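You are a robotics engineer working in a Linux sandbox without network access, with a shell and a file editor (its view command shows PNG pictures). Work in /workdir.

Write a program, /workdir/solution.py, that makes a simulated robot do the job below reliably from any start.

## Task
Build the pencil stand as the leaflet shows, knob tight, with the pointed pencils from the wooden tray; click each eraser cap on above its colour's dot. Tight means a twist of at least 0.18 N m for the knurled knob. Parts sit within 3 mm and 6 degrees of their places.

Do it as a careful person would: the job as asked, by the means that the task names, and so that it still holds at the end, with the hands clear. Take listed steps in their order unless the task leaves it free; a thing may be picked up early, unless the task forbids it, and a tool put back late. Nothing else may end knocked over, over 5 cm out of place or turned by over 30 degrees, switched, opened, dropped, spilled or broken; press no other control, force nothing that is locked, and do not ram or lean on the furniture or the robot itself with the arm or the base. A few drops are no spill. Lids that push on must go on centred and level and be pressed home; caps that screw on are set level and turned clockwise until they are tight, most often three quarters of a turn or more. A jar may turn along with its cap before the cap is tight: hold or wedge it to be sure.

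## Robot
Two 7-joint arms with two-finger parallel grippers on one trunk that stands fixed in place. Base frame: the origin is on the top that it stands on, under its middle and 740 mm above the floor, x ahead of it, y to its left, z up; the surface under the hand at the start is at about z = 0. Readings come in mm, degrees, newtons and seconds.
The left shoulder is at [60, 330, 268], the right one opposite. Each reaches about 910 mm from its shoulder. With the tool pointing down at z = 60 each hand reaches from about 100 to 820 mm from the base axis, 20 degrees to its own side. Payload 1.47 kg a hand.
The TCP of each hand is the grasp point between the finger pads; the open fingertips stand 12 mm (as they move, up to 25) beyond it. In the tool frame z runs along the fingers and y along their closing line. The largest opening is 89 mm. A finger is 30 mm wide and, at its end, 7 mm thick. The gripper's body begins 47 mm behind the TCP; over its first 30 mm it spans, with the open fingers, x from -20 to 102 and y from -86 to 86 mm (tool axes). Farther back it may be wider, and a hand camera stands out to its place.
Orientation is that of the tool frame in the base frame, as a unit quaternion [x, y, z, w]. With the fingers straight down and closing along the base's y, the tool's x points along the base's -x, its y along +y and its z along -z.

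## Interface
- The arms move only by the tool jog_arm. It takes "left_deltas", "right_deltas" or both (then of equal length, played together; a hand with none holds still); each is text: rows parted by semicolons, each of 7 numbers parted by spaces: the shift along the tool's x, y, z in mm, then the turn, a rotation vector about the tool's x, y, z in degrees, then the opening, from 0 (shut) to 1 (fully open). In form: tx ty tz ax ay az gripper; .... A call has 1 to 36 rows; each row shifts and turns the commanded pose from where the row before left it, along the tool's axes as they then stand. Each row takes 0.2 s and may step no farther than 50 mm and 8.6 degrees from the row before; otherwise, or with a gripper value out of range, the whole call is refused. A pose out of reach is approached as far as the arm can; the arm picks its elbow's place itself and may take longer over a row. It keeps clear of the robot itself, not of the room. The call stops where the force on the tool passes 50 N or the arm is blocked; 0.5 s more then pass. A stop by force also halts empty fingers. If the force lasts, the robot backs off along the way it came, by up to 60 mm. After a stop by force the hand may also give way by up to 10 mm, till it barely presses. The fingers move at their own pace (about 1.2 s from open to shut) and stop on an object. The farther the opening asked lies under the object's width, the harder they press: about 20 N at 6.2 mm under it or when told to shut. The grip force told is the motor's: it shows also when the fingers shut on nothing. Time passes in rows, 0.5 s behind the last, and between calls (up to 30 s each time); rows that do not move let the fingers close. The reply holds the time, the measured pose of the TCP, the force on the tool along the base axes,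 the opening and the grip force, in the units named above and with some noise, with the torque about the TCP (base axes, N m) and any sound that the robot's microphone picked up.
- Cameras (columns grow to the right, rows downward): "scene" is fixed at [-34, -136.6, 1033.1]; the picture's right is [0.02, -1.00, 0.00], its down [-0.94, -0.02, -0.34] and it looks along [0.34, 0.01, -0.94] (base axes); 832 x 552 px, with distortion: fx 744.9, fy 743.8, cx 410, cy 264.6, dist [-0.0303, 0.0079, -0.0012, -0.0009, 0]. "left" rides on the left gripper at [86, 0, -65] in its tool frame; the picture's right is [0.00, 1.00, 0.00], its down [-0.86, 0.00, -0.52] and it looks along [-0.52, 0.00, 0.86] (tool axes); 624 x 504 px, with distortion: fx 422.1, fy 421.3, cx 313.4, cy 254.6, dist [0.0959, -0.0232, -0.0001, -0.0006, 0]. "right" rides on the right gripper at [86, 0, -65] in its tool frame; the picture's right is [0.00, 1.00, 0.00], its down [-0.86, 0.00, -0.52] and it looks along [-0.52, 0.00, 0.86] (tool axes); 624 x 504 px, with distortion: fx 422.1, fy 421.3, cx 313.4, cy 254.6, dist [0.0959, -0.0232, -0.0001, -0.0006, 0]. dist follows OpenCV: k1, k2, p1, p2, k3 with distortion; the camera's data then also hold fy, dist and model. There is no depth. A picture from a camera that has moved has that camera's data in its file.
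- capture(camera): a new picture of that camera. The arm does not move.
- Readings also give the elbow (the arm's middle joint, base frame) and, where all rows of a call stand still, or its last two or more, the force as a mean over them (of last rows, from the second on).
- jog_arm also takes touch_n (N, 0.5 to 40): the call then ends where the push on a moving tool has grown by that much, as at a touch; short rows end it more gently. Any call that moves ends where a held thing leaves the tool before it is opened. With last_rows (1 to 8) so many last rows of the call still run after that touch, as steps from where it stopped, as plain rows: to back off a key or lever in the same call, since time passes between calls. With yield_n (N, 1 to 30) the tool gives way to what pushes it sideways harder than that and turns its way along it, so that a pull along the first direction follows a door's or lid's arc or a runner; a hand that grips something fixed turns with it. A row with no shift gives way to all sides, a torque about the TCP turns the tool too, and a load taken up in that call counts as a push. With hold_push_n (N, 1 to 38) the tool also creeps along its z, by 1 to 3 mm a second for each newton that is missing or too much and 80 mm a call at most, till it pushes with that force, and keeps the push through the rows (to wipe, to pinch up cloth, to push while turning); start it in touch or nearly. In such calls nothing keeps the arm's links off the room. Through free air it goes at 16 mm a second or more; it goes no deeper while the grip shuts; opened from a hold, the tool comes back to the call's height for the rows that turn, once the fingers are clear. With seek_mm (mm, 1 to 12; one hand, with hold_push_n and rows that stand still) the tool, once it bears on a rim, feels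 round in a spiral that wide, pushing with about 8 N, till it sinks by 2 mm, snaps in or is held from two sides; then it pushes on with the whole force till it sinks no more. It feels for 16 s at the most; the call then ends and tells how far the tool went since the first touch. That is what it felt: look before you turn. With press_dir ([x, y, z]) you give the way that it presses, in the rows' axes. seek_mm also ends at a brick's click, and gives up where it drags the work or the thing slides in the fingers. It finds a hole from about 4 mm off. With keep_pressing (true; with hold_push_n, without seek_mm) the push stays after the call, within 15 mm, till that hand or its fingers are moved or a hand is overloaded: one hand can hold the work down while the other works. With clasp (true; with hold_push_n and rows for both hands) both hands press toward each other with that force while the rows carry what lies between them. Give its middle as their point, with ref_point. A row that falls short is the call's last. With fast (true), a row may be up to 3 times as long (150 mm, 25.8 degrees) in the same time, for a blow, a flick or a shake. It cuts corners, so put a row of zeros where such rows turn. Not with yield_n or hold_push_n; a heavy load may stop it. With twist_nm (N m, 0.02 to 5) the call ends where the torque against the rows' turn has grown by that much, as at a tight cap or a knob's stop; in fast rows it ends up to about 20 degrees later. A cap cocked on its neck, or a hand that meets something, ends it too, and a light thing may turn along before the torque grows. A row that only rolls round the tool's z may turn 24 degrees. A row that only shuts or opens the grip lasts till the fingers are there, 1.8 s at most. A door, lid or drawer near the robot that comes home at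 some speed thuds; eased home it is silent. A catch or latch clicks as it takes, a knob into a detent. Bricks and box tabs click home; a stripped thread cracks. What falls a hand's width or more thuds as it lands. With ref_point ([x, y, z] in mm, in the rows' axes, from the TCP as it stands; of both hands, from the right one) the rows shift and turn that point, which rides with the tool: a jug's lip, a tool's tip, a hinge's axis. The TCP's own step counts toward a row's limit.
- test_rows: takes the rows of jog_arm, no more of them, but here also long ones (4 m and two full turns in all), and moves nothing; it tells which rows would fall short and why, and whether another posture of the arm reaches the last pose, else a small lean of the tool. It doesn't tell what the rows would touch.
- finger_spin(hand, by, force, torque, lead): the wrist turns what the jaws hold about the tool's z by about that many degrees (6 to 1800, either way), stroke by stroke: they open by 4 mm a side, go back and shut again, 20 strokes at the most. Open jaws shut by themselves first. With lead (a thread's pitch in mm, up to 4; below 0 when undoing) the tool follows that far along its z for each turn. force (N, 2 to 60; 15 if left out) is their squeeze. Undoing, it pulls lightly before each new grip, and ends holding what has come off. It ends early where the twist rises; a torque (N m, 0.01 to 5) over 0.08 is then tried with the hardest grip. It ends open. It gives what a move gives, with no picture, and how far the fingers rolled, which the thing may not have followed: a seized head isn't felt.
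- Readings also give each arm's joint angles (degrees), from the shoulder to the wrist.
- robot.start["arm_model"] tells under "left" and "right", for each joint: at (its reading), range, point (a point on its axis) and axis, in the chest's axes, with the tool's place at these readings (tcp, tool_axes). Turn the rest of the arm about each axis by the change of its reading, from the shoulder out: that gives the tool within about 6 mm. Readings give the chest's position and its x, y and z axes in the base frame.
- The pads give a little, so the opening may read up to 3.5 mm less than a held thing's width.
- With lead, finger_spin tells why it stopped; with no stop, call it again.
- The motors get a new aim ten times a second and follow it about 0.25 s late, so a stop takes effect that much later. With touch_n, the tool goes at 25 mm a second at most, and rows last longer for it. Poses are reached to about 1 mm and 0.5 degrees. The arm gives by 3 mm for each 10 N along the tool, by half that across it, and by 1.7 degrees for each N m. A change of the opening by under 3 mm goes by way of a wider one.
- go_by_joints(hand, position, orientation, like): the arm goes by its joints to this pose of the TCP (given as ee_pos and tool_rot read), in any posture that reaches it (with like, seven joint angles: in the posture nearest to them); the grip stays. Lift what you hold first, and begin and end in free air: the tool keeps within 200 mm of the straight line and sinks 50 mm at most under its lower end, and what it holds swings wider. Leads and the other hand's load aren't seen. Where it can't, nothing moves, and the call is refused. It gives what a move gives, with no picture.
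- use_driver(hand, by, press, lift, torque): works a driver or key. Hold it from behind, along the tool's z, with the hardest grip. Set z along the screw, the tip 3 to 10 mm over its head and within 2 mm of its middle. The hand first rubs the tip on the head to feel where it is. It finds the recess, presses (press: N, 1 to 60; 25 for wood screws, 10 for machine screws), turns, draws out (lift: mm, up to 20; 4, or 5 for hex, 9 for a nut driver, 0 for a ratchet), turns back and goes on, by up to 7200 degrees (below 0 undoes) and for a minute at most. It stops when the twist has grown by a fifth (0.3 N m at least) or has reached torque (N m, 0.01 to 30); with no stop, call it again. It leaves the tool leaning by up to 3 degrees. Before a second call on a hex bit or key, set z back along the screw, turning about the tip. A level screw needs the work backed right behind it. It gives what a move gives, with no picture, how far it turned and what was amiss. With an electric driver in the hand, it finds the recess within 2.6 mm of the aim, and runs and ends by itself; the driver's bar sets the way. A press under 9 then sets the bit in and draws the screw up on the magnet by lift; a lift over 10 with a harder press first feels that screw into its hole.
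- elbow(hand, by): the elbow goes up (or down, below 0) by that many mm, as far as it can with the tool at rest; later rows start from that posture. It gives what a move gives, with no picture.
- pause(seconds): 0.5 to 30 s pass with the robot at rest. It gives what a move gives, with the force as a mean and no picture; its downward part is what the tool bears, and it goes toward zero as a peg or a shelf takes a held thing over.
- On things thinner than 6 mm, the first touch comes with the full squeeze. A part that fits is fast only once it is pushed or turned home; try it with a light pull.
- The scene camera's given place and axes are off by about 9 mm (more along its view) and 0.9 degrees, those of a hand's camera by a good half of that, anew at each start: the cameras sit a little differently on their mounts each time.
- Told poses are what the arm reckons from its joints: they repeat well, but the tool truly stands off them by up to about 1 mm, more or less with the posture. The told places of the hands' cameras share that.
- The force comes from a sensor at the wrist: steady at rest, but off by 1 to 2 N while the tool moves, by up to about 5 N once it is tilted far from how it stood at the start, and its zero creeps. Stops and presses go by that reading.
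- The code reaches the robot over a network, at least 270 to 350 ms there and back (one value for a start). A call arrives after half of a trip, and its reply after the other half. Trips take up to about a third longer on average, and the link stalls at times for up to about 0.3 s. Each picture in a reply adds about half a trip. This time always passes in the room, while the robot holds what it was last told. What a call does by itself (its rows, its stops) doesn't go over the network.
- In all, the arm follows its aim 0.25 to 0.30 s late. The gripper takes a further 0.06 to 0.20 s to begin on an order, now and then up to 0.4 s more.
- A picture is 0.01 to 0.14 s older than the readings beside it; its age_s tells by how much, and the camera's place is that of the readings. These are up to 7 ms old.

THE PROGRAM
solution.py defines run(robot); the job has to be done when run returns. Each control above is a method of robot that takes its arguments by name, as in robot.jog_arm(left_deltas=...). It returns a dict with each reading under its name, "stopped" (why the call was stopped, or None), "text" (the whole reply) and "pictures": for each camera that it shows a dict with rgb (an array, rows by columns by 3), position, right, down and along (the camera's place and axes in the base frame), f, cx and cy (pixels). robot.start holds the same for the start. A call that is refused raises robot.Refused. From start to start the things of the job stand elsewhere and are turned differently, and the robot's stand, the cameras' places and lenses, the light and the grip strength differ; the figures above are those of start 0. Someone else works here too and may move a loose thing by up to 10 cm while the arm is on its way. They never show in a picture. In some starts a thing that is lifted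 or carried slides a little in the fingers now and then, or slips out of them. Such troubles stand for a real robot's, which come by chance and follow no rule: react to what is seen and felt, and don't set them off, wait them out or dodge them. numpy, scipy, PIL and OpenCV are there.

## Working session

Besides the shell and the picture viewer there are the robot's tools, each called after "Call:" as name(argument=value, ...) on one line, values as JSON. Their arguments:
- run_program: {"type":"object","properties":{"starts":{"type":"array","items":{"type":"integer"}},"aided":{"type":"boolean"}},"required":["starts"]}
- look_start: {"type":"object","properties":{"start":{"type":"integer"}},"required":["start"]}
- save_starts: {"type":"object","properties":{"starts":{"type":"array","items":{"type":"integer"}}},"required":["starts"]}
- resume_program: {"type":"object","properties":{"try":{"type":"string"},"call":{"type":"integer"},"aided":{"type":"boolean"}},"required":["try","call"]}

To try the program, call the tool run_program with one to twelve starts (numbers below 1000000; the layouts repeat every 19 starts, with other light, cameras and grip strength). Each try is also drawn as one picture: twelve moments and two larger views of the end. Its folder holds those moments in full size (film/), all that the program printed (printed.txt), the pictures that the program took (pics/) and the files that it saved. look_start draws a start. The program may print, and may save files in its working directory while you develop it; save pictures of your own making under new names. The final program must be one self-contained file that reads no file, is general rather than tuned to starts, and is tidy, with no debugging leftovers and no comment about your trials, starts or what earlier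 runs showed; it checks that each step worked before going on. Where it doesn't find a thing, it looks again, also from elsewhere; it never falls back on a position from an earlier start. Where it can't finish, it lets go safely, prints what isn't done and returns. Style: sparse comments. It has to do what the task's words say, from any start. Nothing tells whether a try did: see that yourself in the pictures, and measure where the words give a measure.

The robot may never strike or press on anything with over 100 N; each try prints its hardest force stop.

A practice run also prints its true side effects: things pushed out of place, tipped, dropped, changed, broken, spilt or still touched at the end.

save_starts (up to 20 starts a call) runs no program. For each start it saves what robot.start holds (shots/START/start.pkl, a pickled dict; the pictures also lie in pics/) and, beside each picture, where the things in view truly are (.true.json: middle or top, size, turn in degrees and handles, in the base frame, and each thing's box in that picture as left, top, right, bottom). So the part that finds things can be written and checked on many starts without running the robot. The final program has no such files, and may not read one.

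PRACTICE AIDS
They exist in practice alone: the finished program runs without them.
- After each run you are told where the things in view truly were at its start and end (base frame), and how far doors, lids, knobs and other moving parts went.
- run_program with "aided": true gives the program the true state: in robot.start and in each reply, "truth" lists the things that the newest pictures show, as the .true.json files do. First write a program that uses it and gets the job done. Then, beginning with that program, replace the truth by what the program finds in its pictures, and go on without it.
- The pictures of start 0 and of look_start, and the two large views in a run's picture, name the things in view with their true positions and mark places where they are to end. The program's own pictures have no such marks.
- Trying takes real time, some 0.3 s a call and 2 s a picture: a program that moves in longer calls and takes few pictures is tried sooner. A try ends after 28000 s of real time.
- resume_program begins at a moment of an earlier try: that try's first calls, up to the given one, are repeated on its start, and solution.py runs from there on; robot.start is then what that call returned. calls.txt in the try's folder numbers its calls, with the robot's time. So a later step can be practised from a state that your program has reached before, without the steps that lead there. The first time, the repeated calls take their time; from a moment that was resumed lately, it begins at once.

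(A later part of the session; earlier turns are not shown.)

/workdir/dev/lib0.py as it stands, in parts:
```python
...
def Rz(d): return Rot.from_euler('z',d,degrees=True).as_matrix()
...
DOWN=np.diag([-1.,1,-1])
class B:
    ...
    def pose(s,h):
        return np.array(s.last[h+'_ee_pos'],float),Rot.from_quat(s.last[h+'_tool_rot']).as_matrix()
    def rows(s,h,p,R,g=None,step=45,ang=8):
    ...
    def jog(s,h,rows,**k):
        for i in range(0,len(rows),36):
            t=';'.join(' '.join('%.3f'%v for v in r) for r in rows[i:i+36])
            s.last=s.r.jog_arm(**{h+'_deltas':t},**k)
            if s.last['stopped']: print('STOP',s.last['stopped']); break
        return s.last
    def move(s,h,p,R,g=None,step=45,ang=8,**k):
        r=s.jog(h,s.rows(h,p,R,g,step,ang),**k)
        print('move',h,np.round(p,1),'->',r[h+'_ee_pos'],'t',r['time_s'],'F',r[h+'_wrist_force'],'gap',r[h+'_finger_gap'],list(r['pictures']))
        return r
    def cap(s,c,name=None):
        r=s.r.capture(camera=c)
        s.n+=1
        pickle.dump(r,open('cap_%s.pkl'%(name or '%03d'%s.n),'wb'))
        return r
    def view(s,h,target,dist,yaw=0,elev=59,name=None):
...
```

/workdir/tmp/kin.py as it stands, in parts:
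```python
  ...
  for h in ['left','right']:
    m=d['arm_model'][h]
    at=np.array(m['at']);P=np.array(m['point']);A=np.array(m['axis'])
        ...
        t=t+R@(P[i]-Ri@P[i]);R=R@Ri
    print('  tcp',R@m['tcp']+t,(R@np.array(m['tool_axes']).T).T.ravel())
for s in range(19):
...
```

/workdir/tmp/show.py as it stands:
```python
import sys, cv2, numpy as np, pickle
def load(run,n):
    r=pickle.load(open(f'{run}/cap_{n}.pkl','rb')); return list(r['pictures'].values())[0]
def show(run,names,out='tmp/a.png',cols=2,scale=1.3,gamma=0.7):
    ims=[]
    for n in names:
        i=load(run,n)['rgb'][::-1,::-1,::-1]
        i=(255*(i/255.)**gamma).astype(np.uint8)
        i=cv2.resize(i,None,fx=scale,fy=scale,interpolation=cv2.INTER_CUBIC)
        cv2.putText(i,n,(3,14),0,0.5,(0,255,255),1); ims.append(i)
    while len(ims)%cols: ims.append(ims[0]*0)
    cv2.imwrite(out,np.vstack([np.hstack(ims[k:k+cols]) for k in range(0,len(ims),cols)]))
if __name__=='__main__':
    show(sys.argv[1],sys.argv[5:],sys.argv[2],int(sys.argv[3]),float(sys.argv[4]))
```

```bash
cd /workdir; cat >> dev/lib0.py <<'E'
    def err(s,h,p,R):
        p0,R0=s.pose(h)
        return np.round(p0-p,1),np.round(Rot.from_matrix(R0@R.T).as_rotvec(degrees=True),2)
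    def yawmove(s,h,p,y0,y1):
        p0=s.pose(h)[0]; n=int(abs(y1-y0)//90)+1
        for i in range(1,n+1):
            s.move(h,p0+(np.array(p)-p0)*i/n,Rz(y0+(y1-y0)*i/n)@DOWN)
E
cat dev/lib0.py > solution.py; cat >> solution.py <<'E'
def run(robot):
    b=B(robot)
    b.move('left',[330,400,300],DOWN)
    h='right'
    p=np.array([330,-150,250.]);R=DOWN
    b.move(h,p,R)
    for i in range(2):
        b.last=robot.pause(seconds=0.5); print('pause',b.err(h,p,R))
    for i in range(2):
        b.jog(h,[[0,0,0,0,0,0,1]]); print('zero',b.err(h,p,R))
    for i in range(4):
        b.jog(h,b.rows(h,p,R)); print('corr',b.err(h,p,R),b.last['time_s'])
    for d in [0.3,0.3,0.3,-0.3,-0.3,-0.3,1,1,-1,-1]:
        b.jog(h,[[d,d,d,0,0,0,1]]); print('step',d,b.err(h,p,R))
    # base calibration views
    c=[310,-90,20]
    for k,(yaw,el,d) in enumerate([(0,60,250),(0,85,250),(-60,60,250),(-120,85,230),(-120,45,230),(-180,60,250),(-240,75,250),(-240,45,220)]):
        b.view(h,c,d,yaw,el,'b%d'%k); print(b.last['right_joint angles'])
    b.view(h,[310,-90,90],170,-200,25,'b8'); print(b.last['right_joint angles'])
    b.move(h,[330,-250,220],Rz(-170)@DOWN)
    b.view(h,[300,-350,35],300,-190,85,'tray')
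    b.view(h,[220,-300,35],170,-190,70,'tips')
    b.view(h,[400,-330,35],170,-190,80,'ends')
    b.view(h,[310,-260,25],190,-260,40,'trayside')
    # finger length
    b.move(h,[450,-150,150],Rz(-100)@DOWN)
    for g in [1,0.75,0.5,0.35,0.2,0.1,0.0]:
        b.move(h,[450,-150,40],Rz(-100)@DOWN,g)
        b.jog(h,[[0,0,0,0,0,0,g]]*3)
        b.cap(h,'fing%d'%(g*100))
        r=b.jog(h,[[0,0,2,0,0,0,g]]*20,touch_n=3)
        print('touch',g,r[h+'_ee_pos'],r[h+'_finger_gap'],r[h+'_wrist_force'],r['time_s'])
    print(r['text'])
    # look at the gripper
    b.move(h,[400,-50,170],Rz(-90)@DOWN,0.25)
    b.move(h,[400,-50,170],Rz(0)@DOWN,0.25)
    b.yawmove('left',[400,250,250],0,90)
    b.move('left',[400,330,250],Rz(180)@DOWN)
    b.move('left',[400,330,250],Rz(270)@DOWN)
    b.view('left',[400,-50,200],300,270,10,'grip0')
    print(b.last['left_joint angles'])
    b.move(h,[400,-50,170],Rz(-90)@DOWN,0.25); b.cap('left','grip1'); print(b.pose(h))
    b.move(h,[400,-50,170],Rz(-90)@DOWN,0.5);b.jog(h,[[0,0,0,0,0,0,0.5]]*3); b.cap('left','grip2')
    b.move(h,[400,-50,170],Rz(-90)@DOWN,1);b.jog(h,[[0,0,0,0,0,0,1]]*3); b.cap('left','grip3')
    b.cap('scene','sc')
E
```

```text
(no output)
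```

Call:
run_program(starts=[0])

```text
start 0: the program ran to its end; ended at 140 s after 93 calls; force stops 0; side effects: none; picture: runs/004_start0/film.png
truly, at the start (base frame, mm): socket disc middle [285.0, 70.0, 14.0], turned -90.0 degrees; brass spacer middle [513.0, 287.0, 13.0], turned 114.0 degrees; guide disc middle [285.0, 210.0, 13.0], turned -90.0 degrees; top collar middle [482.0, -28.0, 10.0], turned -11.0 degrees; pointed pencil middle [325.0, -241.0, 35.0], turned 168.0 degrees; pointed pencil middle [320.0, -272.0, 35.0], turned -12.0 degrees; pointed pencil middle [306.0, -335.0, 35.0], turned 168.0 degrees; pointed pencil middle [298.0, -366.0, 35.0], turned 168.0 degrees; pointed pencil middle [286.0, -429.0, 34.0], turned -12.0 degrees; pointed pencil middle [275.0, -459.0, 35.0], turned 168.0 degrees; knurled knob middle [394.0, 180.0, 13.0], turned 48.0 degrees; small sign middle [119.0, 205.0, 20.0], turned -41.0 degrees; eraser cap middle [528.0, 176.0, 13.0], turned 4.0 degrees; eraser cap middle [479.0, 80.0, 23.0], turned 52.0 degrees; eraser cap middle [388.0, 272.0, 13.0], turned 38.0 degrees; eraser cap middle [365.0, 24.0, 13.0], turned 30.0 degrees
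truly, at the end (base frame, mm): socket disc middle [285.0, 70.0, 14.0], turned -90.0 degrees; brass spacer middle [513.0, 287.0, 13.0], turned 114.0 degrees; guide disc middle [285.0, 210.0, 13.0], turned -90.0 degrees; top collar middle [482.0, -28.0, 10.0], turned -11.0 degrees; pointed pencil middle [325.0, -241.0, 35.0], turned 168.0 degrees; pointed pencil middle [320.0, -272.0, 35.0], turned -12.0 degrees; pointed pencil middle [306.0, -335.0, 35.0], turned 168.0 degrees; pointed pencil middle [298.0, -366.0, 35.0], turned 168.0 degrees; pointed pencil middle [286.0, -429.0, 34.0], turned -12.0 degrees; pointed pencil middle [275.0, -459.0, 35.0], turned 168.0 degrees; knurled knob middle [394.0, 180.0, 13.0], turned 48.0 degrees; small sign middle [119.0, 205.0, 20.0], turned -41.0 degrees; eraser cap middle [528.0, 176.0, 13.0], turned 4.0 degrees; eraser cap middle [479.0, 80.0, 23.0], turned 52.0 degrees; eraser cap middle [388.0, 272.0, 13.0], turned 38.0 degrees; eraser cap middle [365.0, 24.0, 13.0], turned 30.0 degrees
w lies on the row's line, as far along as the tool got
touch 0.1 [450.1, -150.9, 24.5] 7.6 [-0.2, -0.2, 0.7] 102.5
move right [ 450 -150   40] -> [450.0, -150.0, 39.5] t 104.0 F [-0.1, 0.0, 0.0] gap 0.0 []
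STOP stopped in row 10 (right hand): the force on the tool changed by as much as was asked; the commanded pose now lies on the row's line, as far along as the tool got
touch 0.0 [450.3, -149.5, 23.8] 0.0 [-0.3, -0.1, 0.4] 108.9
time_s: 108.9
left_ee_pos: [330.5, 399.6, 300.4]
left_tool_rot: [0.0, 1.0, 0.0, 0.0]
left_wrist_force: [0.2, 0.1, -0.1]
left_wrist_torque: [-0.03, 0.03, -0.01]
left_finger_gap: 88.8
left_gripper_force: 0.1
left_joint angles: [29.6, -48.2, -29.9, 138.0, -21.8, 86.3, -169.9]
left_elbow: [-91.0, 445.9, 497.0]
right_ee_pos: [450.3, -149.5, 23.8]
right_tool_rot: [0.768, 0.641, 0.0, 0.0]
right_wrist_force: [-0.3, -0.1, 0.4]
right_wrist_torque: [0.04, -0.02, -0.01]
right_finger_gap: 0.0
right_gripper_force: 16.6
right_joint angles: [125.8, -87.6, -90.5, 130.2, -88.4, 88.1, -3.6]
right_elbow: [273.9, -536.9, 280.1]
right joints allow a turn about the tool's z of: [180.0, -170.0]
chest position: [-0.1, 0.0, 268.0]
chest axes: [[1.0, 0.0, 0.0], [0.0, 1.0, 0.0], [0.0, 0.0, 1.0]]
stopped in row 10 (right hand): the force on the tool changed by as much as was asked; the commanded pose now lies on the row's line, as far along as the tool got
move right [400 -50 170] -> [398.4, -49.5, 169.4] t 110.7 F [-0.1, -0.3, -0.3] gap 22.1 []
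move right [400 -50 170] -> [400.4, -49.8, 170.6] t 114.0 F [0.1, -0.1, 0.0] gap 22.1 []
move left [365.2 324.8 275.2] -> [364.3, 325.2, 275.1] t 117.0 F [0.1, -0.2, 0.0] gap 88.8 []
move left [400. 250. 250.] -> [400.7, 250.2, 249.2] t 119.0 F [0.2, 0.1, 0.1] gap 88.8 []
move left [400 330 250] -> [400.4, 330.8, 251.5] t 122.3 F [0.1, -0.2, -0.1] gap 88.8 []
move left [400 330 250] -> [399.5, 329.1, 249.9] t 125.5 F [0.0, -0.2, 0.2] gap 88.8 []
move left [400.  139.8 273.9] -> [399.6, 140.1, 274.5] t 127.8 F [-0.7, -1.0, 0.7] gap 88.8 []
[-0.5, -23.2, 4.4, 142.3, 55.2, 69.4, 68.4]
move right [400 -50 170] -> [400.3, -49.9, 170.5] t 131.5 F [0.1, -0.3, 0.2] gap 22.1 []
(array([400.3, -49.9, 170.5]), array([[ 0.0014214 ,  0.99999501,  0.00282283],
       [ 0.99998302, -0.00140542, -0.00565565],
       [-0.00565165,  0.00283082, -0.99998002]]))
move right [400 -50 170] -> [400.1, -49.8, 170.6] t 133.5 F [0.0, -0.3, 0.0] gap 43.9 []
move right [400 -50 170] -> [400.1, -50.5, 169.3] t 136.9 F [0.0, -0.3, 0.1] gap 88.8 []
```

```bash
cd /workdir; cut -c1-200 runs/004_start0/printed.txt | grep -v "^move right \[ 450 -150"
```

```text
move left [330 400 300] -> [330.5, 399.3, 300.5] t 3.1 F [-0.2, 0.0, 0.1] gap 88.8 []
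move right [ 330. -150.  250.] -> [329.2, -150.0, 250.3] t 4.7 F [-0.2, -0.2, 0.1] gap 88.8 []
pause (array([-0.8,  0. ,  0.2]), array([-0.11, -0.11,  0.  ]))
pause (array([-0.8,  0. ,  0.2]), array([-0.11, -0.11,  0.  ]))
zero (array([-0.8,  0. ,  0.2]), array([-0.11, -0.11,  0.  ]))
zero (array([-0.8,  0. ,  0.2]), array([-0.11, -0.11,  0.  ]))
corr (array([0.3, 0. , 0.2]), array([-0.11, -0.11,  0.  ])) 10.5
corr (array([ 0.5, -0.2,  0.2]), array([ 0.34,  0.46, -0.11])) 11.5
corr (array([ 0.1,  0.2, -0.8]), array([-0.11, -0.11, -0.11])) 12.5
corr (array([-0.2,  0.4,  0.1]), array([-0.11, -0.11,  0.46])) 13.6
step 0.3 (array([-0.2,  0.4,  0. ]), array([-0.11, -0.11,  0.46]))
step 0.3 (array([-1.1,  0.4, -0.1]), array([-0.11, -0.11,  0.46]))
step 0.3 (array([-0.9,  1.6,  0. ]), array([-0.11, -0.11,  0.46]))
step -0.3 (array([-1.1,  1.5, -0.1]), array([-0.11, -0.11,  0.46]))
step -0.3 (array([-0.2,  0.2, -0.3]), array([-0.11, -0.11,  0.46]))
step -0.3 (array([-0.2,  0.3, -0.3]), array([-0.11, -0.11,  0.46]))
step 1 (array([-1.2,  1.3, -0.2]), array([-0.11, -0.11,  0.46]))
step 1 (array([-2.4,  2.4, -1.3]), array([-0.11, -0.11,  0.46]))
step -1 (array([-1.2,  1.2, -0.3]), array([-0.11, -0.11,  0.46]))
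step -1 (array([0.1, 0.3, 0.5]), array([-0.11, -0.11,  0.46]))
move right [269.6 -90.  169.6] -> [269.4, -90.3, 169.5] t 25.4 F [0.0, -0.5, 0.1] gap 88.8 []
[84.4, -30.5, -34.6, 150.5, -18.8, 57.4, -115.5]
move right [336.6 -90.  172.7] -> [336.8, -89.5, 173.0] t 27.5 F [0.3, 0.0, 0.7] gap 88.8 []
[94.4, 3.6, -62.7, 123.5, 16.5, 78.4, -155.9]
move right [289.8 -55.  169.6] -> [289.7, -54.8, 170.1] t 30.6 F [-0.4, 0.0, 0.1] gap 88.8 []
[82.2, -20.7, -31.8, 144.9, -11.6, 52.9, -60.8]
move right [ 295.8 -114.6  152.8] -> [296.3, -114.6, 152.5] t 33.6 F [-0.2, 0.0, 0.1] gap 88.8 []
[55.1, -43.4, -23.6, 174.3, -12.3, 23.0, -15.6]
move right [341.8 -34.9 139.9] -> [341.4, -34.4, 139.4] t 35.9 F [0.0, 0.3, 0.0] gap 88.8 []
[65.6, 5.4, -17.9, 124.4, -1.7, 64.0, -11.6]
move right [350.4 -90.  169.6] -> [349.7, -89.9, 169.9] t 38.8 F [-0.1, -0.2, 0.0] gap 88.8 []
[60.5, -15.3, -19.8, 142.3, -7.9, 51.3, 46.2]
move right [310.1 -90.2 175. ] -> [310.4, -90.4, 175.3] t 41.7 F [0.1, 0.0, 0.0] gap 88.8 []
[51.6, -15.4, 0.8, 141.9, -16.8, 60.9, 121.4]
move right [ 338.3 -138.9  132.9] -> [337.7, -139.4, 132.2] t 43.8 F [0.2, -0.3, 0.2] gap 88.8 []
[53.0, -18.8, -26.1, 152.2, 8.0, 45.5, 82.7]
move right [ 353.6 -105.9  155.6] -> [354.4, -105.5, 156.7] t 46.2 F [-0.1, -0.5, 0.2] gap 88.8 []
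[58.0, 6.3, -35.2, 124.1, 25.8, 78.8, 30.5]
move right [ 330 -250  220] -> [329.7, -250.3, 219.6] t 48.7 F [0.3, -0.1, 0.4] gap 88.8 []
move right [ 278.1 -346.1  237.5] -> [278.0, -346.0, 237.0] t 50.7 F [-0.1, -0.1, 0.5] gap 88.8 []
move right [ 206.6 -297.6  114.2] -> [229.1, -311.9, 152.5] t 52.7 F [0.3, 0.3, 0.2] gap 88.8 []
move right [ 373.3 -325.3  110.7] -> [373.3, -326.8, 109.5] t 54.8 F [0.0, 0.1, 0.0] gap 88.8 []
move right [ 317.5 -302.5  113.2] -> [317.0, -301.1, 114.2] t 58.1 F [-0.2, 0.0, 0.3] gap 88.8 []
STOP stopped in row 16 (right hand): the force on the tool changed by as much as was asked; the commanded pose now lies on the row's line, as far along as the tool got
touch 1 [449.7, -150.1, 11.8] 88.8 [0.2, 0.1, 0.7] 70.9
STOP stopped in row 13 (right hand): the force on the tool changed by as much as was asked; the commanded pose now lies on the row's line, as far along as the tool got
touch 0.75 [449.9, -150.1, 19.1] 66.7 [-0.1, 0.0, 0.9] 77.7
STOP stopped in row 11 (right hand): the force on the tool changed by as much as was asked; the commanded pose now lies on the row's line, as far along as the tool got
touch 0.5 [449.8, -150.4, 23.1] 43.9 [0.2, 0.3, 0.6] 84.2
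STOP stopped in row 10 (right hand): the force on the tool changed by as much as was asked; the commanded pose now lies on the row's line, as far along as the tool got
touch 0.35 [450.0, -149.6, 24.2] 30.7 [-0.1, -0.3, 0.7] 90.4
STOP stopped in row 10 (right hand): the force on the tool changed by as much as was asked; the commanded pose now lies on the row's line, as far along as the tool got
touch 0.2 [450.0, -149.6, 24.8] 18.2 [-0.7, -0.2, 0.5] 96.2
STOP stopped in row 10 (right hand): the force on the tool changed by as much as was asked; the commanded pose now lies on the row's line, as far along as the tool got
touch 0.1 [450.1, -150.9, 24.5] 7.6 [-0.2, -0.2, 0.7] 102.5
STOP stopped in row 10 (right hand): the force on the tool changed by as much as was asked; the commanded pose now lies on the row's line, as far along as the tool got
touch 0.0 [450.3, -149.5, 23.8] 0.0 [-0.3, -0.1, 0.4] 108.9
time_s: 108.9
left_ee_pos: [330.5, 399.6, 300.4]
left_tool_rot: [0.0, 1.0, 0.0, 0.0]
left_wrist_force: [0.2, 0.1, -0.1]
left_wrist_torque: [-0.03, 0.03, -0.01]
left_finger_gap: 88.8
left_gripper_force: 0.1
left_joint angles: [29.6, -48.2, -29.9, 138.0, -21.8, 86.3, -169.9]
left_elbow: [-91.0, 445.9, 497.0]
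right_ee_pos: [450.3, -149.5, 23.8]
right_tool_rot: [0.768, 0.641, 0.0, 0.0]
right_wrist_force: [-0.3, -0.1, 0.4]
right_wrist_torque: [0.04, -0.02, -0.01]
right_finger_gap: 0.0
right_gripper_force: 16.6
right_joint angles: [125.8, -87.6, -90.5, 130.2, -88.4, 88.1, -3.6]
right_elbow: [273.9, -536.9, 280.1]
right joints allow a turn about the tool's z of: [180.0, -170.0]
chest position: [-0.1, 0.0, 268.0]
chest axes: [[1.0, 0.0, 0.0], [0.0, 1.0, 0.0], [0.0, 0.0, 1.0]]
stopped in row 10 (right hand): the force on the tool changed by as much as was asked; the commanded pose now lies on the row's line, as far along as the tool got
move right [400 -50 170] -> [398.4, -49.5, 169.4] t 110.7 F [-0.1, -0.3, -0.3] gap 22.1 []
move right [400 -50 170] -> [400.4, -49.8, 170.6] t 114.0 F [0.1, -0.1, 0.0] gap 22.1 []
move left [365.2 324.8 275.2] -> [364.3, 325.2, 275.1] t 117.0 F [0.1, -0.2, 0.0] gap 88.8 []
move left [400. 250. 250.] -> [400.7, 250.2, 249.2] t 119.0 F [0.2, 0.1, 0.1] gap 88.8 []
move left [400 330 250] -> [400.4, 330.8, 251.5] t 122.3 F [0.1, -0.2, -0.1] gap 88.8 []
move left [400 330 250] -> [399.5, 329.1, 249.9] t 125.5 F [0.0, -0.2, 0.2] gap 88.8 []
move left [400.  139.8 273.9] -> [399.6, 140.1, 274.5] t 127.8 F [-0.7, -1.0, 0.7] gap 88.8 []
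[-0.5, -23.2, 4.4, 142.3, 55.2, 69.4, 68.4]
move right [400 -50 170] -> [400.3, -49.9, 170.5] t 131.5 F [0.1, -0.3, 0.2] gap 22.1 []
(array([400.3, -49.9, 170.5]), array([[ 0.0014214 ,  0.99999501,  0.00282283],
       [ 0.99998302, -0.00140542, -0.00565565],
       [-0.00565165,  0.00283082, -0.99998002]]))
move right [400 -50 170] -> [400.1, -49.8, 170.6] t 133.5 F [0.0, -0.3, 0.0] gap 43.9 []
move right [400 -50 170] -> [400.1, -50.5, 169.3] t 136.9 F [0.0, -0.3, 0.1] gap 88.8 []
```

```bash
cd /workdir; python3 tmp/show.py runs/004_start0 tmp/a.png 3 0.95 grip0 grip1 grip2 grip3 fing20 fing0 tray tips trayside
```

```text
(no output)
```

View /workdir/tmp/a.png

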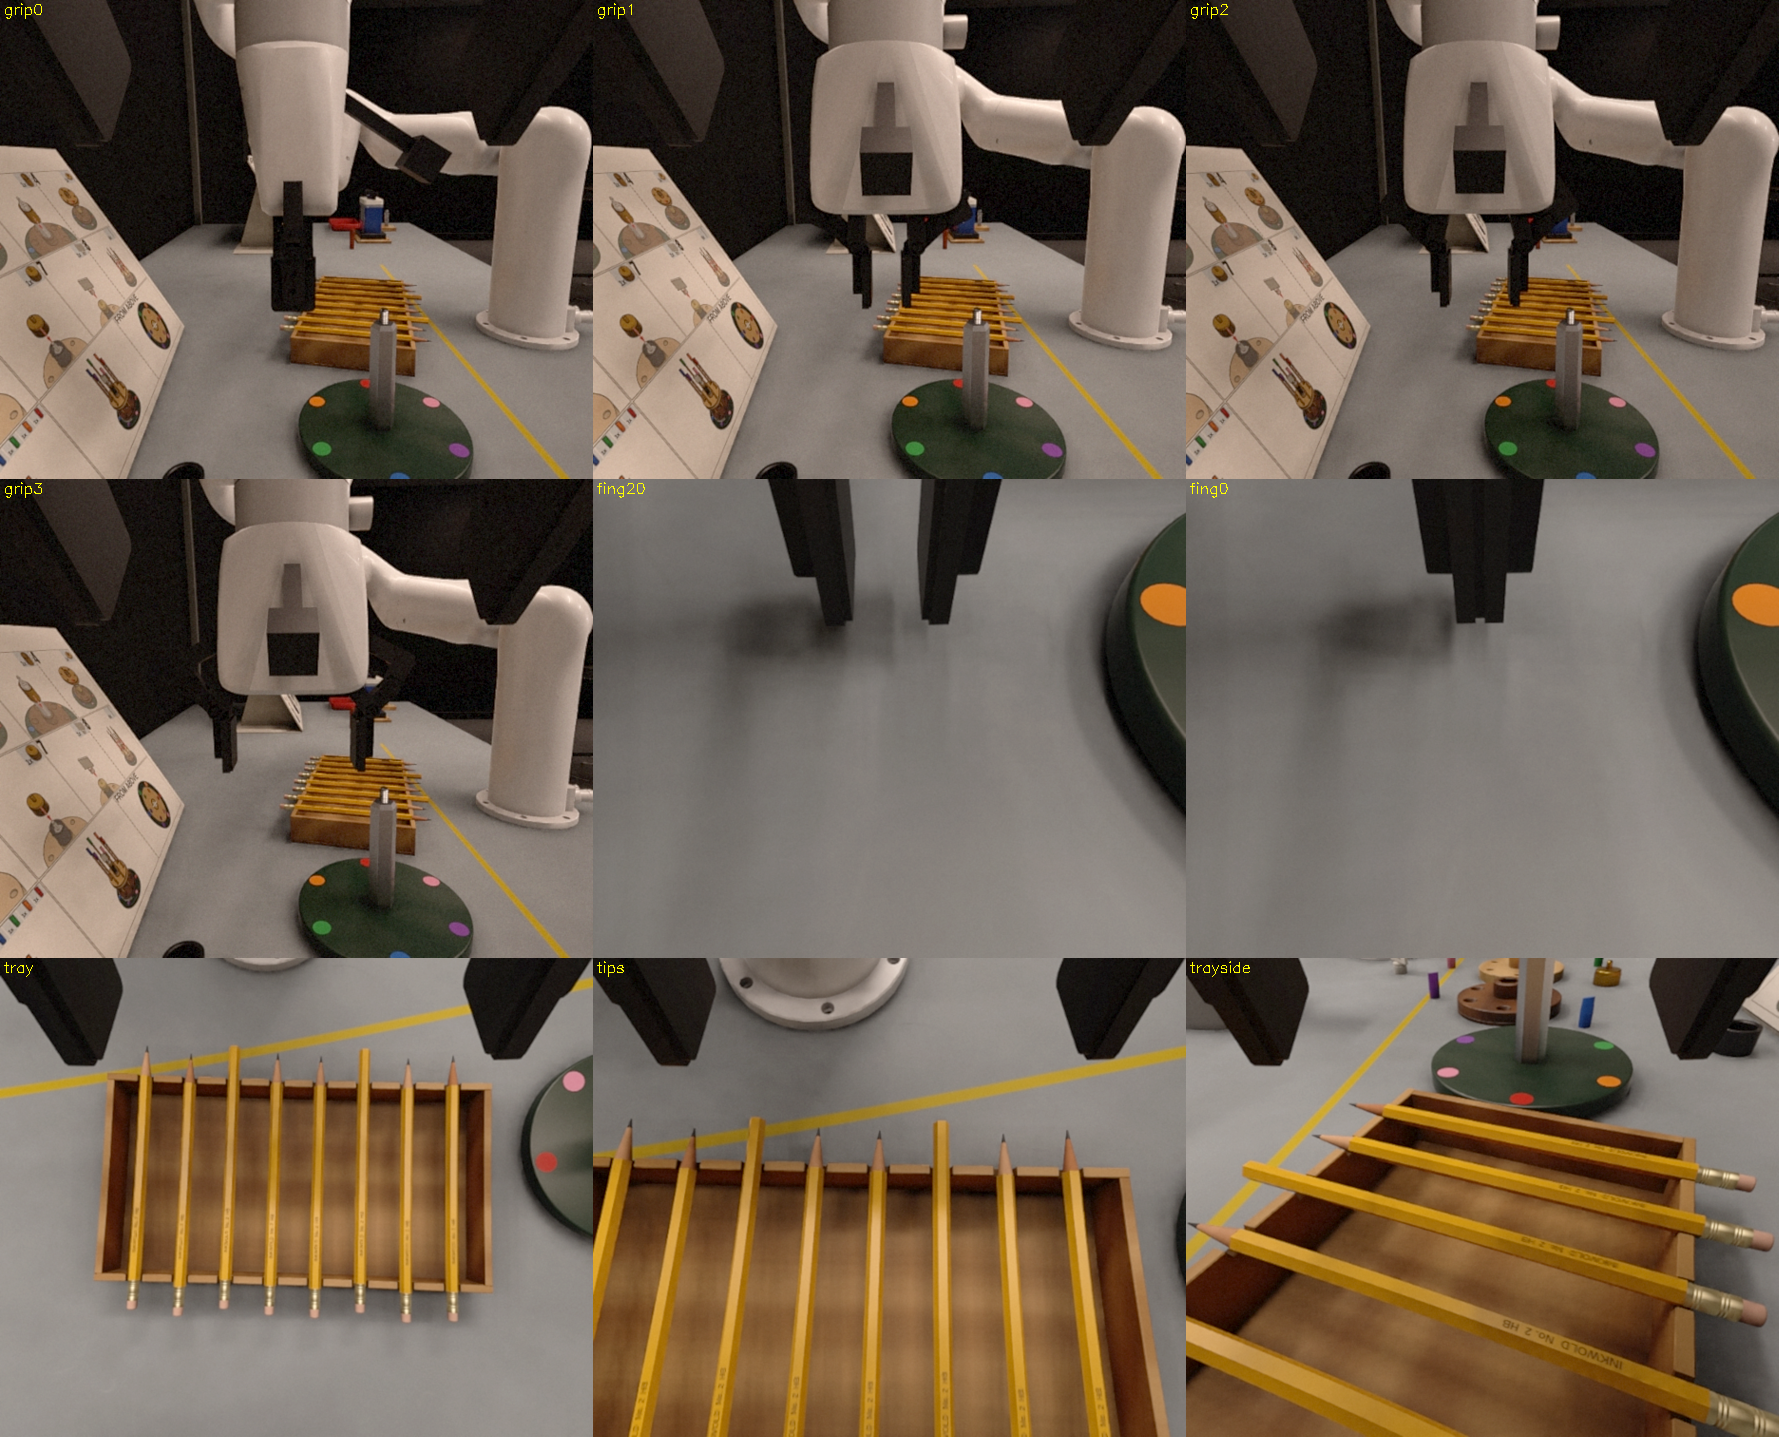

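```bash
cd /workdir; python3 - <<'E'
import pickle
for s in [0,1,5]:
  d=pickle.load(open(f'shots/{s}/start.pkl','rb'))
  for c,p in d['pictures'].items(): print(s,c,p['f'],p['fy'],p['cx'],p['cy'],p['dist'])
E
cat > tmp/cal.py <<'E'
import sys; sys.path.insert(0,'tmp')
from show import *
from scipy.spatial.transform import Rotation as Rot
from scipy.optimize import least_squares
np.set_printoptions(precision=2,suppress=True,linewidth=150)
class Cam:
    def __init__(s,p,c=np.zeros(6)):
        s.p=p; s.rgb=p['rgb']
        R=np.array([p['right'],p['down'],p['along']]).T
        s.t=np.array(p['position'])+R@c[:3]; s.R=R@Rot.from_rotvec(c[3:],degrees=True).as_matrix()
        s.K=np.array([[p['f'],0,p['cx']],[0,p['fy'],p['cy']],[0,0,1]]); s.d=np.array(p['dist'],float)
    def proj(s,X):
        Y=(np.asarray(X,float)-s.t)@s.R
        x=Y[...,0]/Y[...,2];y=Y[...,1]/Y[...,2];r=x*x+y*y;k1,k2,p1,p2,k3=s.d
        k=1+r*(k1+r*(k2+r*k3))
        return np.stack([s.K[0,0]*(x*k+2*p1*x*y+p2*(r+2*x*x))+s.K[0,2],s.K[1,1]*(y*k+p1*(r+2*y*y)+2*p2*x*y)+s.K[1,2]],-1)
    def ray(s,uv):
        n=cv2.undistortPoints(np.array(uv,float).reshape(-1,1,2),s.K,s.d).reshape(-1,2)
        return np.c_[n,np.ones(len(n))]@s.R.T
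    def onz(s,uv,z):
        r=s.ray(uv); return s.t+r*((z-s.t[2])/r[:,2])[:,None]
def ortho(cam,c,z,h,res):
    g=np.arange(-h,h+res/2,res)
    X=np.stack(np.broadcast_arrays(c[0]-g[:,None],c[1]-g[None,:],z),-1)
    uv=cam.proj(X).astype(np.float32)
    return cv2.remap(cam.rgb,uv[...,0],uv[...,1],cv2.INTER_LINEAR),X
def dots(cam,c):
    out={}
    for k in range(6):
        a=np.radians(90+60*k); q=c+65*np.array([np.cos(a),np.sin(a)])
        im,X=ortho(cam,q,12,20,0.25)
        f=cv2.GaussianBlur(im,(0,0),2).astype(float)
        ch=f.max(2)-f.min(2)
        m=(ch>0.5*np.percentile(ch,95)).astype(np.uint8)
        n,l,st,ce=cv2.connectedComponentsWithStats(m)
        i=1+np.argmax(st[1:,4]); 
        if abs(st[i,2]-st[i,3])>4 or not 52<st[i,2]<72 or st[i,4]<0.74*st[i,2]*st[i,3]: continue
        out[k]=(cam.proj(X[l==i].mean(0)),np.sqrt(st[i,4]/np.pi)*0.25)
    return out
if __name__=='__main__':
    P=[load('runs/004_start0','b%d'%k) for k in range(8)]+[load('runs/003_start0',n) for n in ['base_top','base_59','base_close','base_close_top']]
    obs=[dots(Cam(p),np.array([315,-90])) for p in P]
    print([len(o) for o in obs],np.mean([v[1] for o in obs for v in o.values()]))
    def res(x,per=False):
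        out=[]
        for p,o in zip(P,obs):
            cam=Cam(p,x[:6]); r=[]
            for k,(uv,_) in o.items():
                a=np.radians(x[9]+60*k); r.append(cam.proj([x[6]+x[10]*np.cos(a),x[7]+x[10]*np.sin(a),x[8]])-uv)
            out.append(np.array(r).reshape(-1,2))
        return out if per else np.concatenate(out).ravel()
    r=least_squares(res,[0,0,0,0,0,0,315,-90,12,90,65],loss='soft_l1')
    print(r.x,np.sqrt(np.diag(np.linalg.inv(r.jac.T@r.jac)))*0.3)
    for o in res(r.x,True): print(o.mean(0),o.std(0))
    np.save('tmp/cal_r.npy',r.x)
E
python3 tmp/cal.py
```

```text
0 scene 744.9 743.8 410.0 264.6 [-0.0303  0.0079 -0.0012 -0.0009  0.    ]
0 right 422.1 421.3 313.4 254.6 [ 0.0959 -0.0232 -0.0001 -0.0006  0.    ]
0 left 422.1 421.3 313.4 254.6 [ 0.0959 -0.0232 -0.0001 -0.0006  0.    ]
1 scene 557.4 556.6 410.0 264.6 [-0.0303  0.0079 -0.0012 -0.0009  0.    ]
1 right 422.1 421.3 313.4 254.6 [ 0.0959 -0.0232 -0.0001 -0.0006  0.    ]
1 left 422.1 421.3 313.4 254.6 [ 0.0959 -0.0232 -0.0001 -0.0006  0.    ]
5 scene 744.9 743.8 410.0 264.6 [-0.0303  0.0079 -0.0012 -0.0009  0.    ]
5 right 422.1 421.3 313.4 254.6 [ 0.0959 -0.0232 -0.0001 -0.0006  0.    ]
5 left 422.1 421.3 313.4 254.6 [ 0.0959 -0.0232 -0.0001 -0.0006  0.    ]
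[0, 0, 0, 1, 0, 6, 6, 4, 0, 0, 2, 0] 8.085165986512953
[  0.19  -7.67   4.85   0.64   0.1    1.11 320.55 -96.79  12.36  89.7   66.14] [0.37 0.49 0.74 0.1  0.09 0.17 0.05 0.05 0.25 0.18 0.22]
[nan nan] [nan nan]
[nan nan] [nan nan]
[nan nan] [nan nan]
[0.27 0.16] [0. 0.]
[nan nan] [nan nan]
[-0.08  0.12] [0.08 0.14]
[ 0.08 -0.09] [0.06 0.06]
[-0.14 -0.06] [0.11 0.07]
[nan nan] [nan nan]
[nan nan] [nan nan]
[ 0.12 -0.02] [0.08 0.22]
[nan nan] [nan nan]/workdir/tmp/cal.py:54: RuntimeWarning: Mean of empty slice.
  for o in res(r.x,True): print(o.mean(0),o.std(0))
numpy/_core/_methods.py:136: RuntimeWarning: invalid value encountered in divide
  ret = um.true_divide(
numpy/_core/_methods.py:222: RuntimeWarning: Degrees of freedom <= 0 for slice
  ret = _var(a, axis=axis, dtype=dtype, out=out, ddof=ddof,
numpy/_core/_methods.py:180: RuntimeWarning: invalid value encountered in divide
  arrmean = um.true_divide(arrmean, div, out=arrmean,
numpy/_core/_methods.py:211: RuntimeWarning: invalid value encountered in divide
  ret = um.true_divide(
```

```bash
cd /workdir; cat > tmp/cal2.py <<'E'
import sys; sys.path.insert(0,'tmp')
from cal import *
def ring(c,r,n=32):
    a=np.linspace(0,2*np.pi,n,endpoint=False)
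    return np.asarray(c,float)+r*np.c_[np.cos(a),np.sin(a),0*a]
def snap(cam,X,w):
    uv=cam.proj(X); t=np.roll(uv,-1,0)-np.roll(uv,1,0); n=np.c_[t[:,1],-t[:,0]]; n/=np.linalg.norm(n,axis=1)[:,None]
    s=np.arange(-w,w+.01,.25); q=(uv[:,None]+n[:,None]*s[None,:,None]).astype(np.float32)
    im=cv2.GaussianBlur(cam.rgb.astype(np.float32),(0,0),0.8)
    pr=cv2.remap(im,q[...,0],q[...,1],cv2.INTER_CUBIC)
    g=np.linalg.norm(pr[:,4:]-pr[:,:-4],axis=2); i=g.argmax(1)
    ok=(g.max(1)>8)&(i>0)&(i<g.shape[1]-1)&(uv>3).all(1)&(uv<[620,500]).all(1)
    ww=np.clip(g-0.7*g.max(1)[:,None],0,None)*(abs(np.arange(g.shape[1])-i[:,None])<8)
    off=(ww*s[2:-2]).sum(1)/(ww.sum(1)+1e-9)
    return uv+n*off[:,None],n,ok
def fit(cams,model,x0,ws=(6,4,2.5,2.5),verbose=True):
    x=np.array(x0,float)
    for w in ws:
        obs=[[snap(c,X,w) for X in Xs] for c,Xs in model(x)]
        def res(x,per=False):
            o=[np.concatenate([((c.proj(X)-q)*n).sum(1)[ok] for X,(q,n,ok) in zip(Xs,ob)]) for (c,Xs),ob in zip(model(x),obs)]
            return o if per else np.concatenate(o)
        r=least_squares(res,x,loss='cauchy',f_scale=0.4); x=r.x
    if verbose: print(x,'\n  sd',np.sqrt(np.diag(np.linalg.pinv(r.jac.T@r.jac)))*0.3,'\n  res',np.array([np.median(abs(o)) for o in res(x,True)]))
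    return x
if __name__=='__main__':
    P=[load('runs/004_start0','b%d'%k) for k in range(8)]+[load('runs/003_start0',n) for n in ['base_top','base_59','base_close','base_close_top']]
    def model(x):
        Xs=[ring([x[6]+x[10]*np.cos(a),x[7]+x[10]*np.sin(a),x[8]],x[11]) for a in np.radians(x[9]+60*np.arange(6))]
        return [(Cam(p,x[:6]),Xs) for p in P]
    x=fit(None,model,list(np.load('tmp/cal_r.npy'))+[8])
    np.save('tmp/cal_r2.npy',x)
E
python3 tmp/cal2.py
```

```text
[ -0.35  -7.83   6.49   0.65   0.23   0.71 320.72 -96.93  12.36  90.12  65.7    7.65] 
  sd [0.08 0.09 0.11 0.02 0.02 0.02 0.01 0.01 0.04 0.02 0.03 0.01] 
  res [0.66 0.3  0.15 0.58 0.57 0.21 0.19 0.19 0.14 0.15 0.12 0.29]
```

```bash
cd /workdir; mkdir -p src; cat > src/a_head.py <<'E'
"""Builds the pencil stand. Lengths are in mm and angles in degrees, in the base frame."""
import cv2
import numpy as np
from scipy import ndimage
from scipy.optimize import least_squares
from scipy.spatial.transform import Rotation

UP = np.array([0.0, 0.0, 1.0])
FULL_GAP = 88.8
TIP = 24.5
CAMERA_PITCH = 31.2


class Trouble(Exception):
    """A step can't go on as planned."""


def vec(*values):
    return np.array(values, float)


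def unit(v):
    return v / (np.linalg.norm(v, axis=-1, keepdims=True) + 1e-12)


def wrap(angle, period=360.0):
    return (angle + period / 2) % period - period / 2


def towards(angle):
    a = np.radians(angle)
    return np.stack([np.cos(a), np.sin(a), 0 * a], -1)


def bearing(v):
    return np.degrees(np.arctan2(v[..., 1], v[..., 0]))


def at_height(p, z):
    return vec(p[0], p[1], z)


def turned(rotvec):
    return Rotation.from_rotvec(rotvec, degrees=True).as_matrix()


def rotvec_of(matrix):
    return Rotation.from_matrix(matrix).as_rotvec(degrees=True)


def tool_axes(heading, lean=0.0):
    """The camera stands towards the heading; the fingers lean that way from straight down."""
    heading, lean = np.broadcast_arrays(np.asarray(heading, float), np.radians(lean))
    ahead, sin, cos = towards(heading), np.sin(lean)[..., None], np.cos(lean)[..., None]
    x, z = ahead * cos + UP * sin, ahead * sin - UP * cos
    return np.stack([x, np.cross(z, x), z], -1)
E
cat > src/b_arm.py <<'E'


# ---------------------------------------------------------------- kinematics

class Chain:
    """Forward and inverse kinematics of one arm, on batches of postures."""

    def __init__(self, start, side):
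        model = start["arm_model"][side]
        chest, axes = np.array(start["chest position"]), np.array(start["chest axes"])
        self.zero = np.array(model["at"], float)
        self.low, self.high = np.array(model["range"], float).T
        self.points = chest + np.array(model["point"]) @ axes
        self.axes = unit(np.array(model["axis"]) @ axes)
        self.tcp = chest + np.array(model["tcp"]) @ axes
        self.tool = Rotation.from_matrix((np.array(model["tool_axes"]) @ axes).T).as_matrix()
        self.shoulder = self.points[0]
        self.sense = np.sign(self.axes[0, 2])
        self.skew = np.cross(np.eye(3), self.axes[:, None])

    def forward(self, q):
        """Joint points, joint axes, the TCP and the tool's axes."""
        delta = np.radians(np.atleast_2d(q) - self.zero)[..., None, None]
        rot, shift = np.tile(np.eye(3), (len(delta), 1, 1)), np.zeros((len(delta), 3))
        points, axes = [], []
        for i, k in enumerate(self.skew):
            points.append(rot @ self.points[i] + shift)
            axes.append(rot @ self.axes[i])
            rot = rot @ (np.eye(3) + np.sin(delta[:, i]) * k + (1 - np.cos(delta[:, i])) * (k @ k))
            shift = points[-1] - rot @ self.points[i]
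        return np.stack(points, 1), np.stack(axes, 1), rot @ self.tcp + shift, rot @ self.tool

    def seed(self, p, axes):
        wrist = p - 247 * axes[..., 2] - self.shoulder
        azimuth = bearing(wrist)
        heading = bearing(axes[..., 1]) + 90
        q = np.tile(vec(0, -10, 0, 115, 0, 70, 0), (len(p), 1))
        q[:, 0] = self.sense * azimuth
        q[:, 6] = self.sense * wrap(azimuth - heading)
        return q

    def solve(self, p, axes, seed=None):
        """Elbow-up postures for the poses, and which of them reach."""
        p, axes = np.atleast_2d(p), axes.reshape(-1, 3, 3)
        count = max(len(p), len(axes))
        p, axes = np.broadcast_to(p, (count, 3)), np.broadcast_to(axes, (count, 3, 3))
        q = self.seed(p, axes) if seed is None else np.array(np.broadcast_to(seed, (count, 7)))
        free = [0, 1, 3, 4, 5, 6]
        for _ in range(30):
            points, joint_axes, tcp, tool = self.forward(q)
            error = np.hstack([(p - tcp) / 300, np.radians(rotvec_of(axes @ tool.transpose(0, 2, 1)))])
            jac = np.concatenate([np.cross(joint_axes, tcp[:, None] - points) / 300, joint_axes], 2)[:, free]
            step = np.linalg.solve(jac @ jac.transpose(0, 2, 1) + 2e-3 * np.eye(6), jac @ error[..., None])[..., 0]
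            step = np.degrees(step)
            q[:, free] += step / np.maximum(1, np.abs(step).max(1, keepdims=True) / 20)
            if seed is None:
                q[:, 6] = wrap(q[:, 6])
            if np.abs(step).max() < 0.02:
                break
        return q, np.abs(error).max(1) < 0.004

    def ease(self, q):
        """How far a posture is from joint limits and singular ones; below 0 it won't do."""
        limits = np.minimum(q - self.low, self.high - q) - vec(8, 8, 8, 3, 8, 8, 6)
        return np.minimum.reduce([limits.min(1), q[:, 3] - 36, q[:, 5] - 10])

    def bodies(self, q, gap, load=None):
        """Spheres round the links and round the hand with its load, as x, y, z, radius."""
        points, axes, tcp, tool = self.forward(q)
        shoulder, elbow, wrist = points[:, 1], points[:, 3], points[:, 5]
        top = tcp - 247 * tool[..., 2]
        links = [shoulder + (elbow - shoulder) * t for t in (0.0, 0.35, 0.7, 1.0)]
        links += [elbow + (wrist - elbow) * t for t in (0.2, 0.4, 0.6, 0.8, 1.0)]
        links += [top, top + 45 * tool[..., 2]]
        radii = vec(70, 68, 66, 66, 62, 70, 76, 76, 72, 52, 48)
        links = np.dstack([np.stack(links, 1), np.tile(radii, (len(tcp), 1))])
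        local = hand_spheres(gap) if load is None else np.vstack([hand_spheres(gap), load])
        centres = tcp[:, None] + local[:, :3] @ tool.transpose(0, 2, 1)
        return links, np.dstack([centres, np.tile(local[:, 3], (len(tcp), 1))])


def fingertip(gap):
    """How far the fingertips stand beyond the TCP."""
    return np.interp(gap, [0, 18, 31, 44, 67, 89], [24.3, 24.8, 24.3, 23, 19, 12])


def hand_spheres(gap):
    end, half = fingertip(gap), gap / 2
    spheres = [(0, 0, -160, 46), (86, 0, -68, 24), (66, 0, -90, 13), (48, 0, -104, 13)]
    for side in (-1, 1):
        spheres += [(3, side * 17, -122, 40), (4, side * 22, -90, 34)]
        spheres += [(x, side * y, -60, 14) for x in (-7, 17) for y in (12, 38)]
        spheres += [(0, side * (half + 24), end - 70, 20), (0, side * (half + 12), end - 46, 13)]
        for x in (-10, 0, 10):
            spheres += [(x, side * (half + 3.5), end - 5, 5), (x, side * (half + 7), end - 17, 7),
                        (x, side * (half + 7), end - 30, 7)]
    return np.array(spheres, float)


class Room:
    """What the arms keep clear of: the table, upright cylinders and boxes."""

    def __init__(self):
        self.cylinders = {}
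        self.boxes = {}

    def put(self, name, p, radius, top):
        self.cylinders[name] = vec(p[0], p[1], radius, top)

    def distance(self, spheres, skip=()):
        centres, radii = spheres[..., :3], spheres[..., 3]
        gaps = [np.full(radii.shape, 1e3) if "table" in skip else centres[..., 2]]
        for name, (x, y, radius, top) in self.cylinders.items():
            if name not in skip:
                side, above = np.hypot(centres[..., 0] - x, centres[..., 1] - y) - radius, centres[..., 2] - top
                gaps.append(np.hypot(np.maximum(side, 0), np.maximum(above, 0)) + np.minimum(np.maximum(side, above), 0))
        for name, (middle, axes, half) in self.boxes.items():
            if name not in skip:
                out = np.abs((centres - middle) @ axes) - half
                gaps.append(np.linalg.norm(np.maximum(out, 0), axis=-1) + np.minimum(out.max(-1), 0))
        return (np.min(gaps, 0) - radii).min(-1)


def sphere_gap(a, b):
    apart = np.linalg.norm(a[..., :, None, :3] - b[..., None, :, :3], axis=-1)
    return (apart - a[..., :, None, 3] - b[..., None, :, 3]).min((-1, -2))
E
cat > tmp/k2.py <<'E'
exec(open('src/a_head.py').read()+open('src/b_arm.py').read())
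import pickle,time
np.set_printoptions(precision=1,suppress=True,linewidth=200)
st=pickle.load(open('shots/0/start.pkl','rb'))
room=Room()
room.put('mast',(0,0),75,1000)
for h in ['left','right']:
    c=Chain(st,h)
    print(c.solve(np.array(st[h+'_ee_pos']),tool_axes(180.)),st[h+'_joint angles'])
    print(c.forward(st[h+'_joint angles'])[2:])
H=np.arange(0,360,15.)
print(H)
def row(c,p,lean,rm):
    q,ok=c.solve(p,tool_axes(H,lean)); e=c.ease(q)
    L,T=c.bodies(q,20)
    cl=np.minimum(rm.distance(T,['table']),rm.distance(L[:,4:]))
    se=sphere_gap(T,L[:,:5])
    return ''.join(' ' if not o else 'l' if ee<0 else 'c' if min(cc,s)<10 else '#' for o,ee,cc,s in zip(ok,e,cl,se))
for s in (-1,1): room.put('col%d'%s,(60,330*s),62,330)
c=Chain(st,'right')
t=time.time()
for yb in [-320,-250,-150,-50,50,150,250,320]:
    print(yb,*['a=%d |%s|'%(a,row(c,vec(320,yb,190),a-90,room)) for a in (0,20,35,45,55,90)])
print(time.time()-t)
H=np.arange(150,215,5.)
for yb in [-320,-250,-150,-50,50,150,250,320]:
  for x in (260,400):
    print(yb,x,*['a=%d |%s|'%(a,' '.join(row(c,vec(x,yb+d,40),a,room) for d in (-150,-270,-380))) for a in (0,30,45)])
E
python3 tmp/k2.py
```

```text
(array([[  29.5,   -5.6,    0. ,  115.5,    0. ,   70. , -150.5]]), array([ True])) [27.1, -5.6, 2.3, 115.6, 0.2, 70.0, -150.6]
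(array([[449.9, 109.5, 273.6]]), array([[[-1., -0.,  0.],
        [-0.,  1.,  0.],
        [-0.,  0., -1.]]]))
(array([[  14.9,  -25.5,    0. ,  127.8,    0. ,   77.8, -165.1]]), array([ True])) [75.5, -39.9, -44.0, 126.3, -26.7, 85.3, -138.7]
(array([[ 396.3, -240.3,  311.1]]), array([[[-1., -0.,  0.],
        [-0.,  1., -0.],
        [-0., -0., -1.]]]))
[  0.  15.  30.  45.  60.  75.  90. 105. 120. 135. 150. 165. 180. 195. 210. 225. 240. 255. 270. 285. 300. 315. 330. 345.]
-320 a=0 |#########cl   lc########| a=20 |#########cl l  l########| a=35 |#########cl   llc#######| a=45 |#########cllllllc#######| a=55 |#########clllllc########| a=90 |############l###########|
-250 a=0 |##########cl l lc#######| a=20 |##########cl l ll#######| a=35 |##########cl   ll#######| a=45 |##########clllllc#######| a=55 |##########clllllc#######| a=90 |#############l##########|
-150 a=0 |########cccccllllc######| a=20 |#########ccclllllc######| a=35 |############cll lc######| a=45 |############cllllc######| a=55 |############ccllc#######| a=90 |##############ll########|
-50 a=0 |########cccccccllc######| a=20 |########ccccc#clcc######| a=35 |#########cccc##l########| a=45 |##############lll#######| a=55 |###############l########| a=90 |###############l########|
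50 a=0 |#l     cccccccc#l#######| a=20 |##l   ##ccccccc#l#######| a=35 |########cccccc##l#######| a=45 |#########ccc###ll#######| a=55 |###############ll#######| a=90 |###############ll#######|
150 a=0 |         cccccc#l#######| a=20 |#       lcccccc#l#######| a=35 |#       cccccc##l#######| a=45 |##     #ccccc##lll######| a=55 |####l####cccc###l#######| a=90 |################l#######|
250 a=0 |          lcccccl###### | a=20 |          ccccc#l######l| a=35 |          ccccc#ll######| a=45 |          cccc##ll######| a=55 |l        ccccc##########| a=90 |################ll######|
320 a=0 |           lccccll##### | a=20 |           cccc##l##### | a=35 |           cccc#ll##### | a=45 |           cccc#ll##### | a=55 |           ccc######### | a=90 |llllllllllllllllllllllll|
0.31595349311828613
-320 260 a=0 |llccccccccccc ############# #############| a=30 |lllll######## l############ #############| a=45 |lllllll###### ll########### #############|
-320 400 a=0 |llll######### l############ #############| a=30 |llllll####### lll########## #############| a=45 |lllllll###### lll########## #############|
-250 260 a=0 |lllllllllllll ############# #############| a=30 |lllllllll#### lll########## #############| a=45 |lllllllllll## lllll######## #############|
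-250 400 a=0 |##llll####### lll########## #############| a=30 |lllllllll#### lllll######## ll###########| a=45 |llllllllll### lllll######## ll###########|
-150 260 a=0 |lllllllllllll lllllllllllll #############| a=30 |##lllllllllll llllllll##### lll##########| a=45 |lllllllllllll llllllllll### llll#########|
-150 400 a=0 |#####lllll### #lllll####### lll##########| a=30 |###lllllllll# llllllll##### lllll########| a=45 |##lllllllllll lllllllll#### lllll########|
-50 260 a=0 |cccccccccccll lllllllllllll lllllllllllll| a=30 |#######llllll #llllllllllll lllllll######| a=45 |#####llllllll lllllllllllll llllllllll###|
-50 400 a=0 |########lllll #####llll#### #llll########| a=30 |######lllllll ##lllllllll## llllllll#####| a=45 |######lllllll #lllllllllll# lllllllll####|
50 260 a=0 |############# cccccccccclll lllllllllllll| a=30 |###########ll ######lllllll lllllllllllll| a=45 |##########lll ####lllllllll lllllllllllll|
50 400 a=0 |###########ll ########llll# ####lllll####| a=30 |#########llll ######lllllll ##lllllllll##| a=45 |#########llll #####llllllll #lllllllllll#|
150 260 a=0 |############# ############# lllllllllllll| a=30 |############# ###########ll ######lllllll| a=45 |############# #########llll ###llllllllll|
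150 400 a=0 |############# ###########ll ########llll#| a=30 |############l #########llll #####llllllll| a=45 |############l ########lllll ####lllllllll|
250 260 a=0 |############# ############# #############| a=30 |############# ############# ##########lll| a=45 |############# ############# #########llll|
250 400 a=0 |############# ############# ##########lll| a=30 |############# ###########ll ########lllll| a=45 |##########l   ###########ll ########lllll|
320 260 a=0 |############# ############# #############| a=30 |############# ############# #############| a=45 |############# ############# ############l|
320 400 a=0 |############# ############# ############l| a=30 |###########ll ############# ##########lll| a=45 |######        ############# ##########lll|
```

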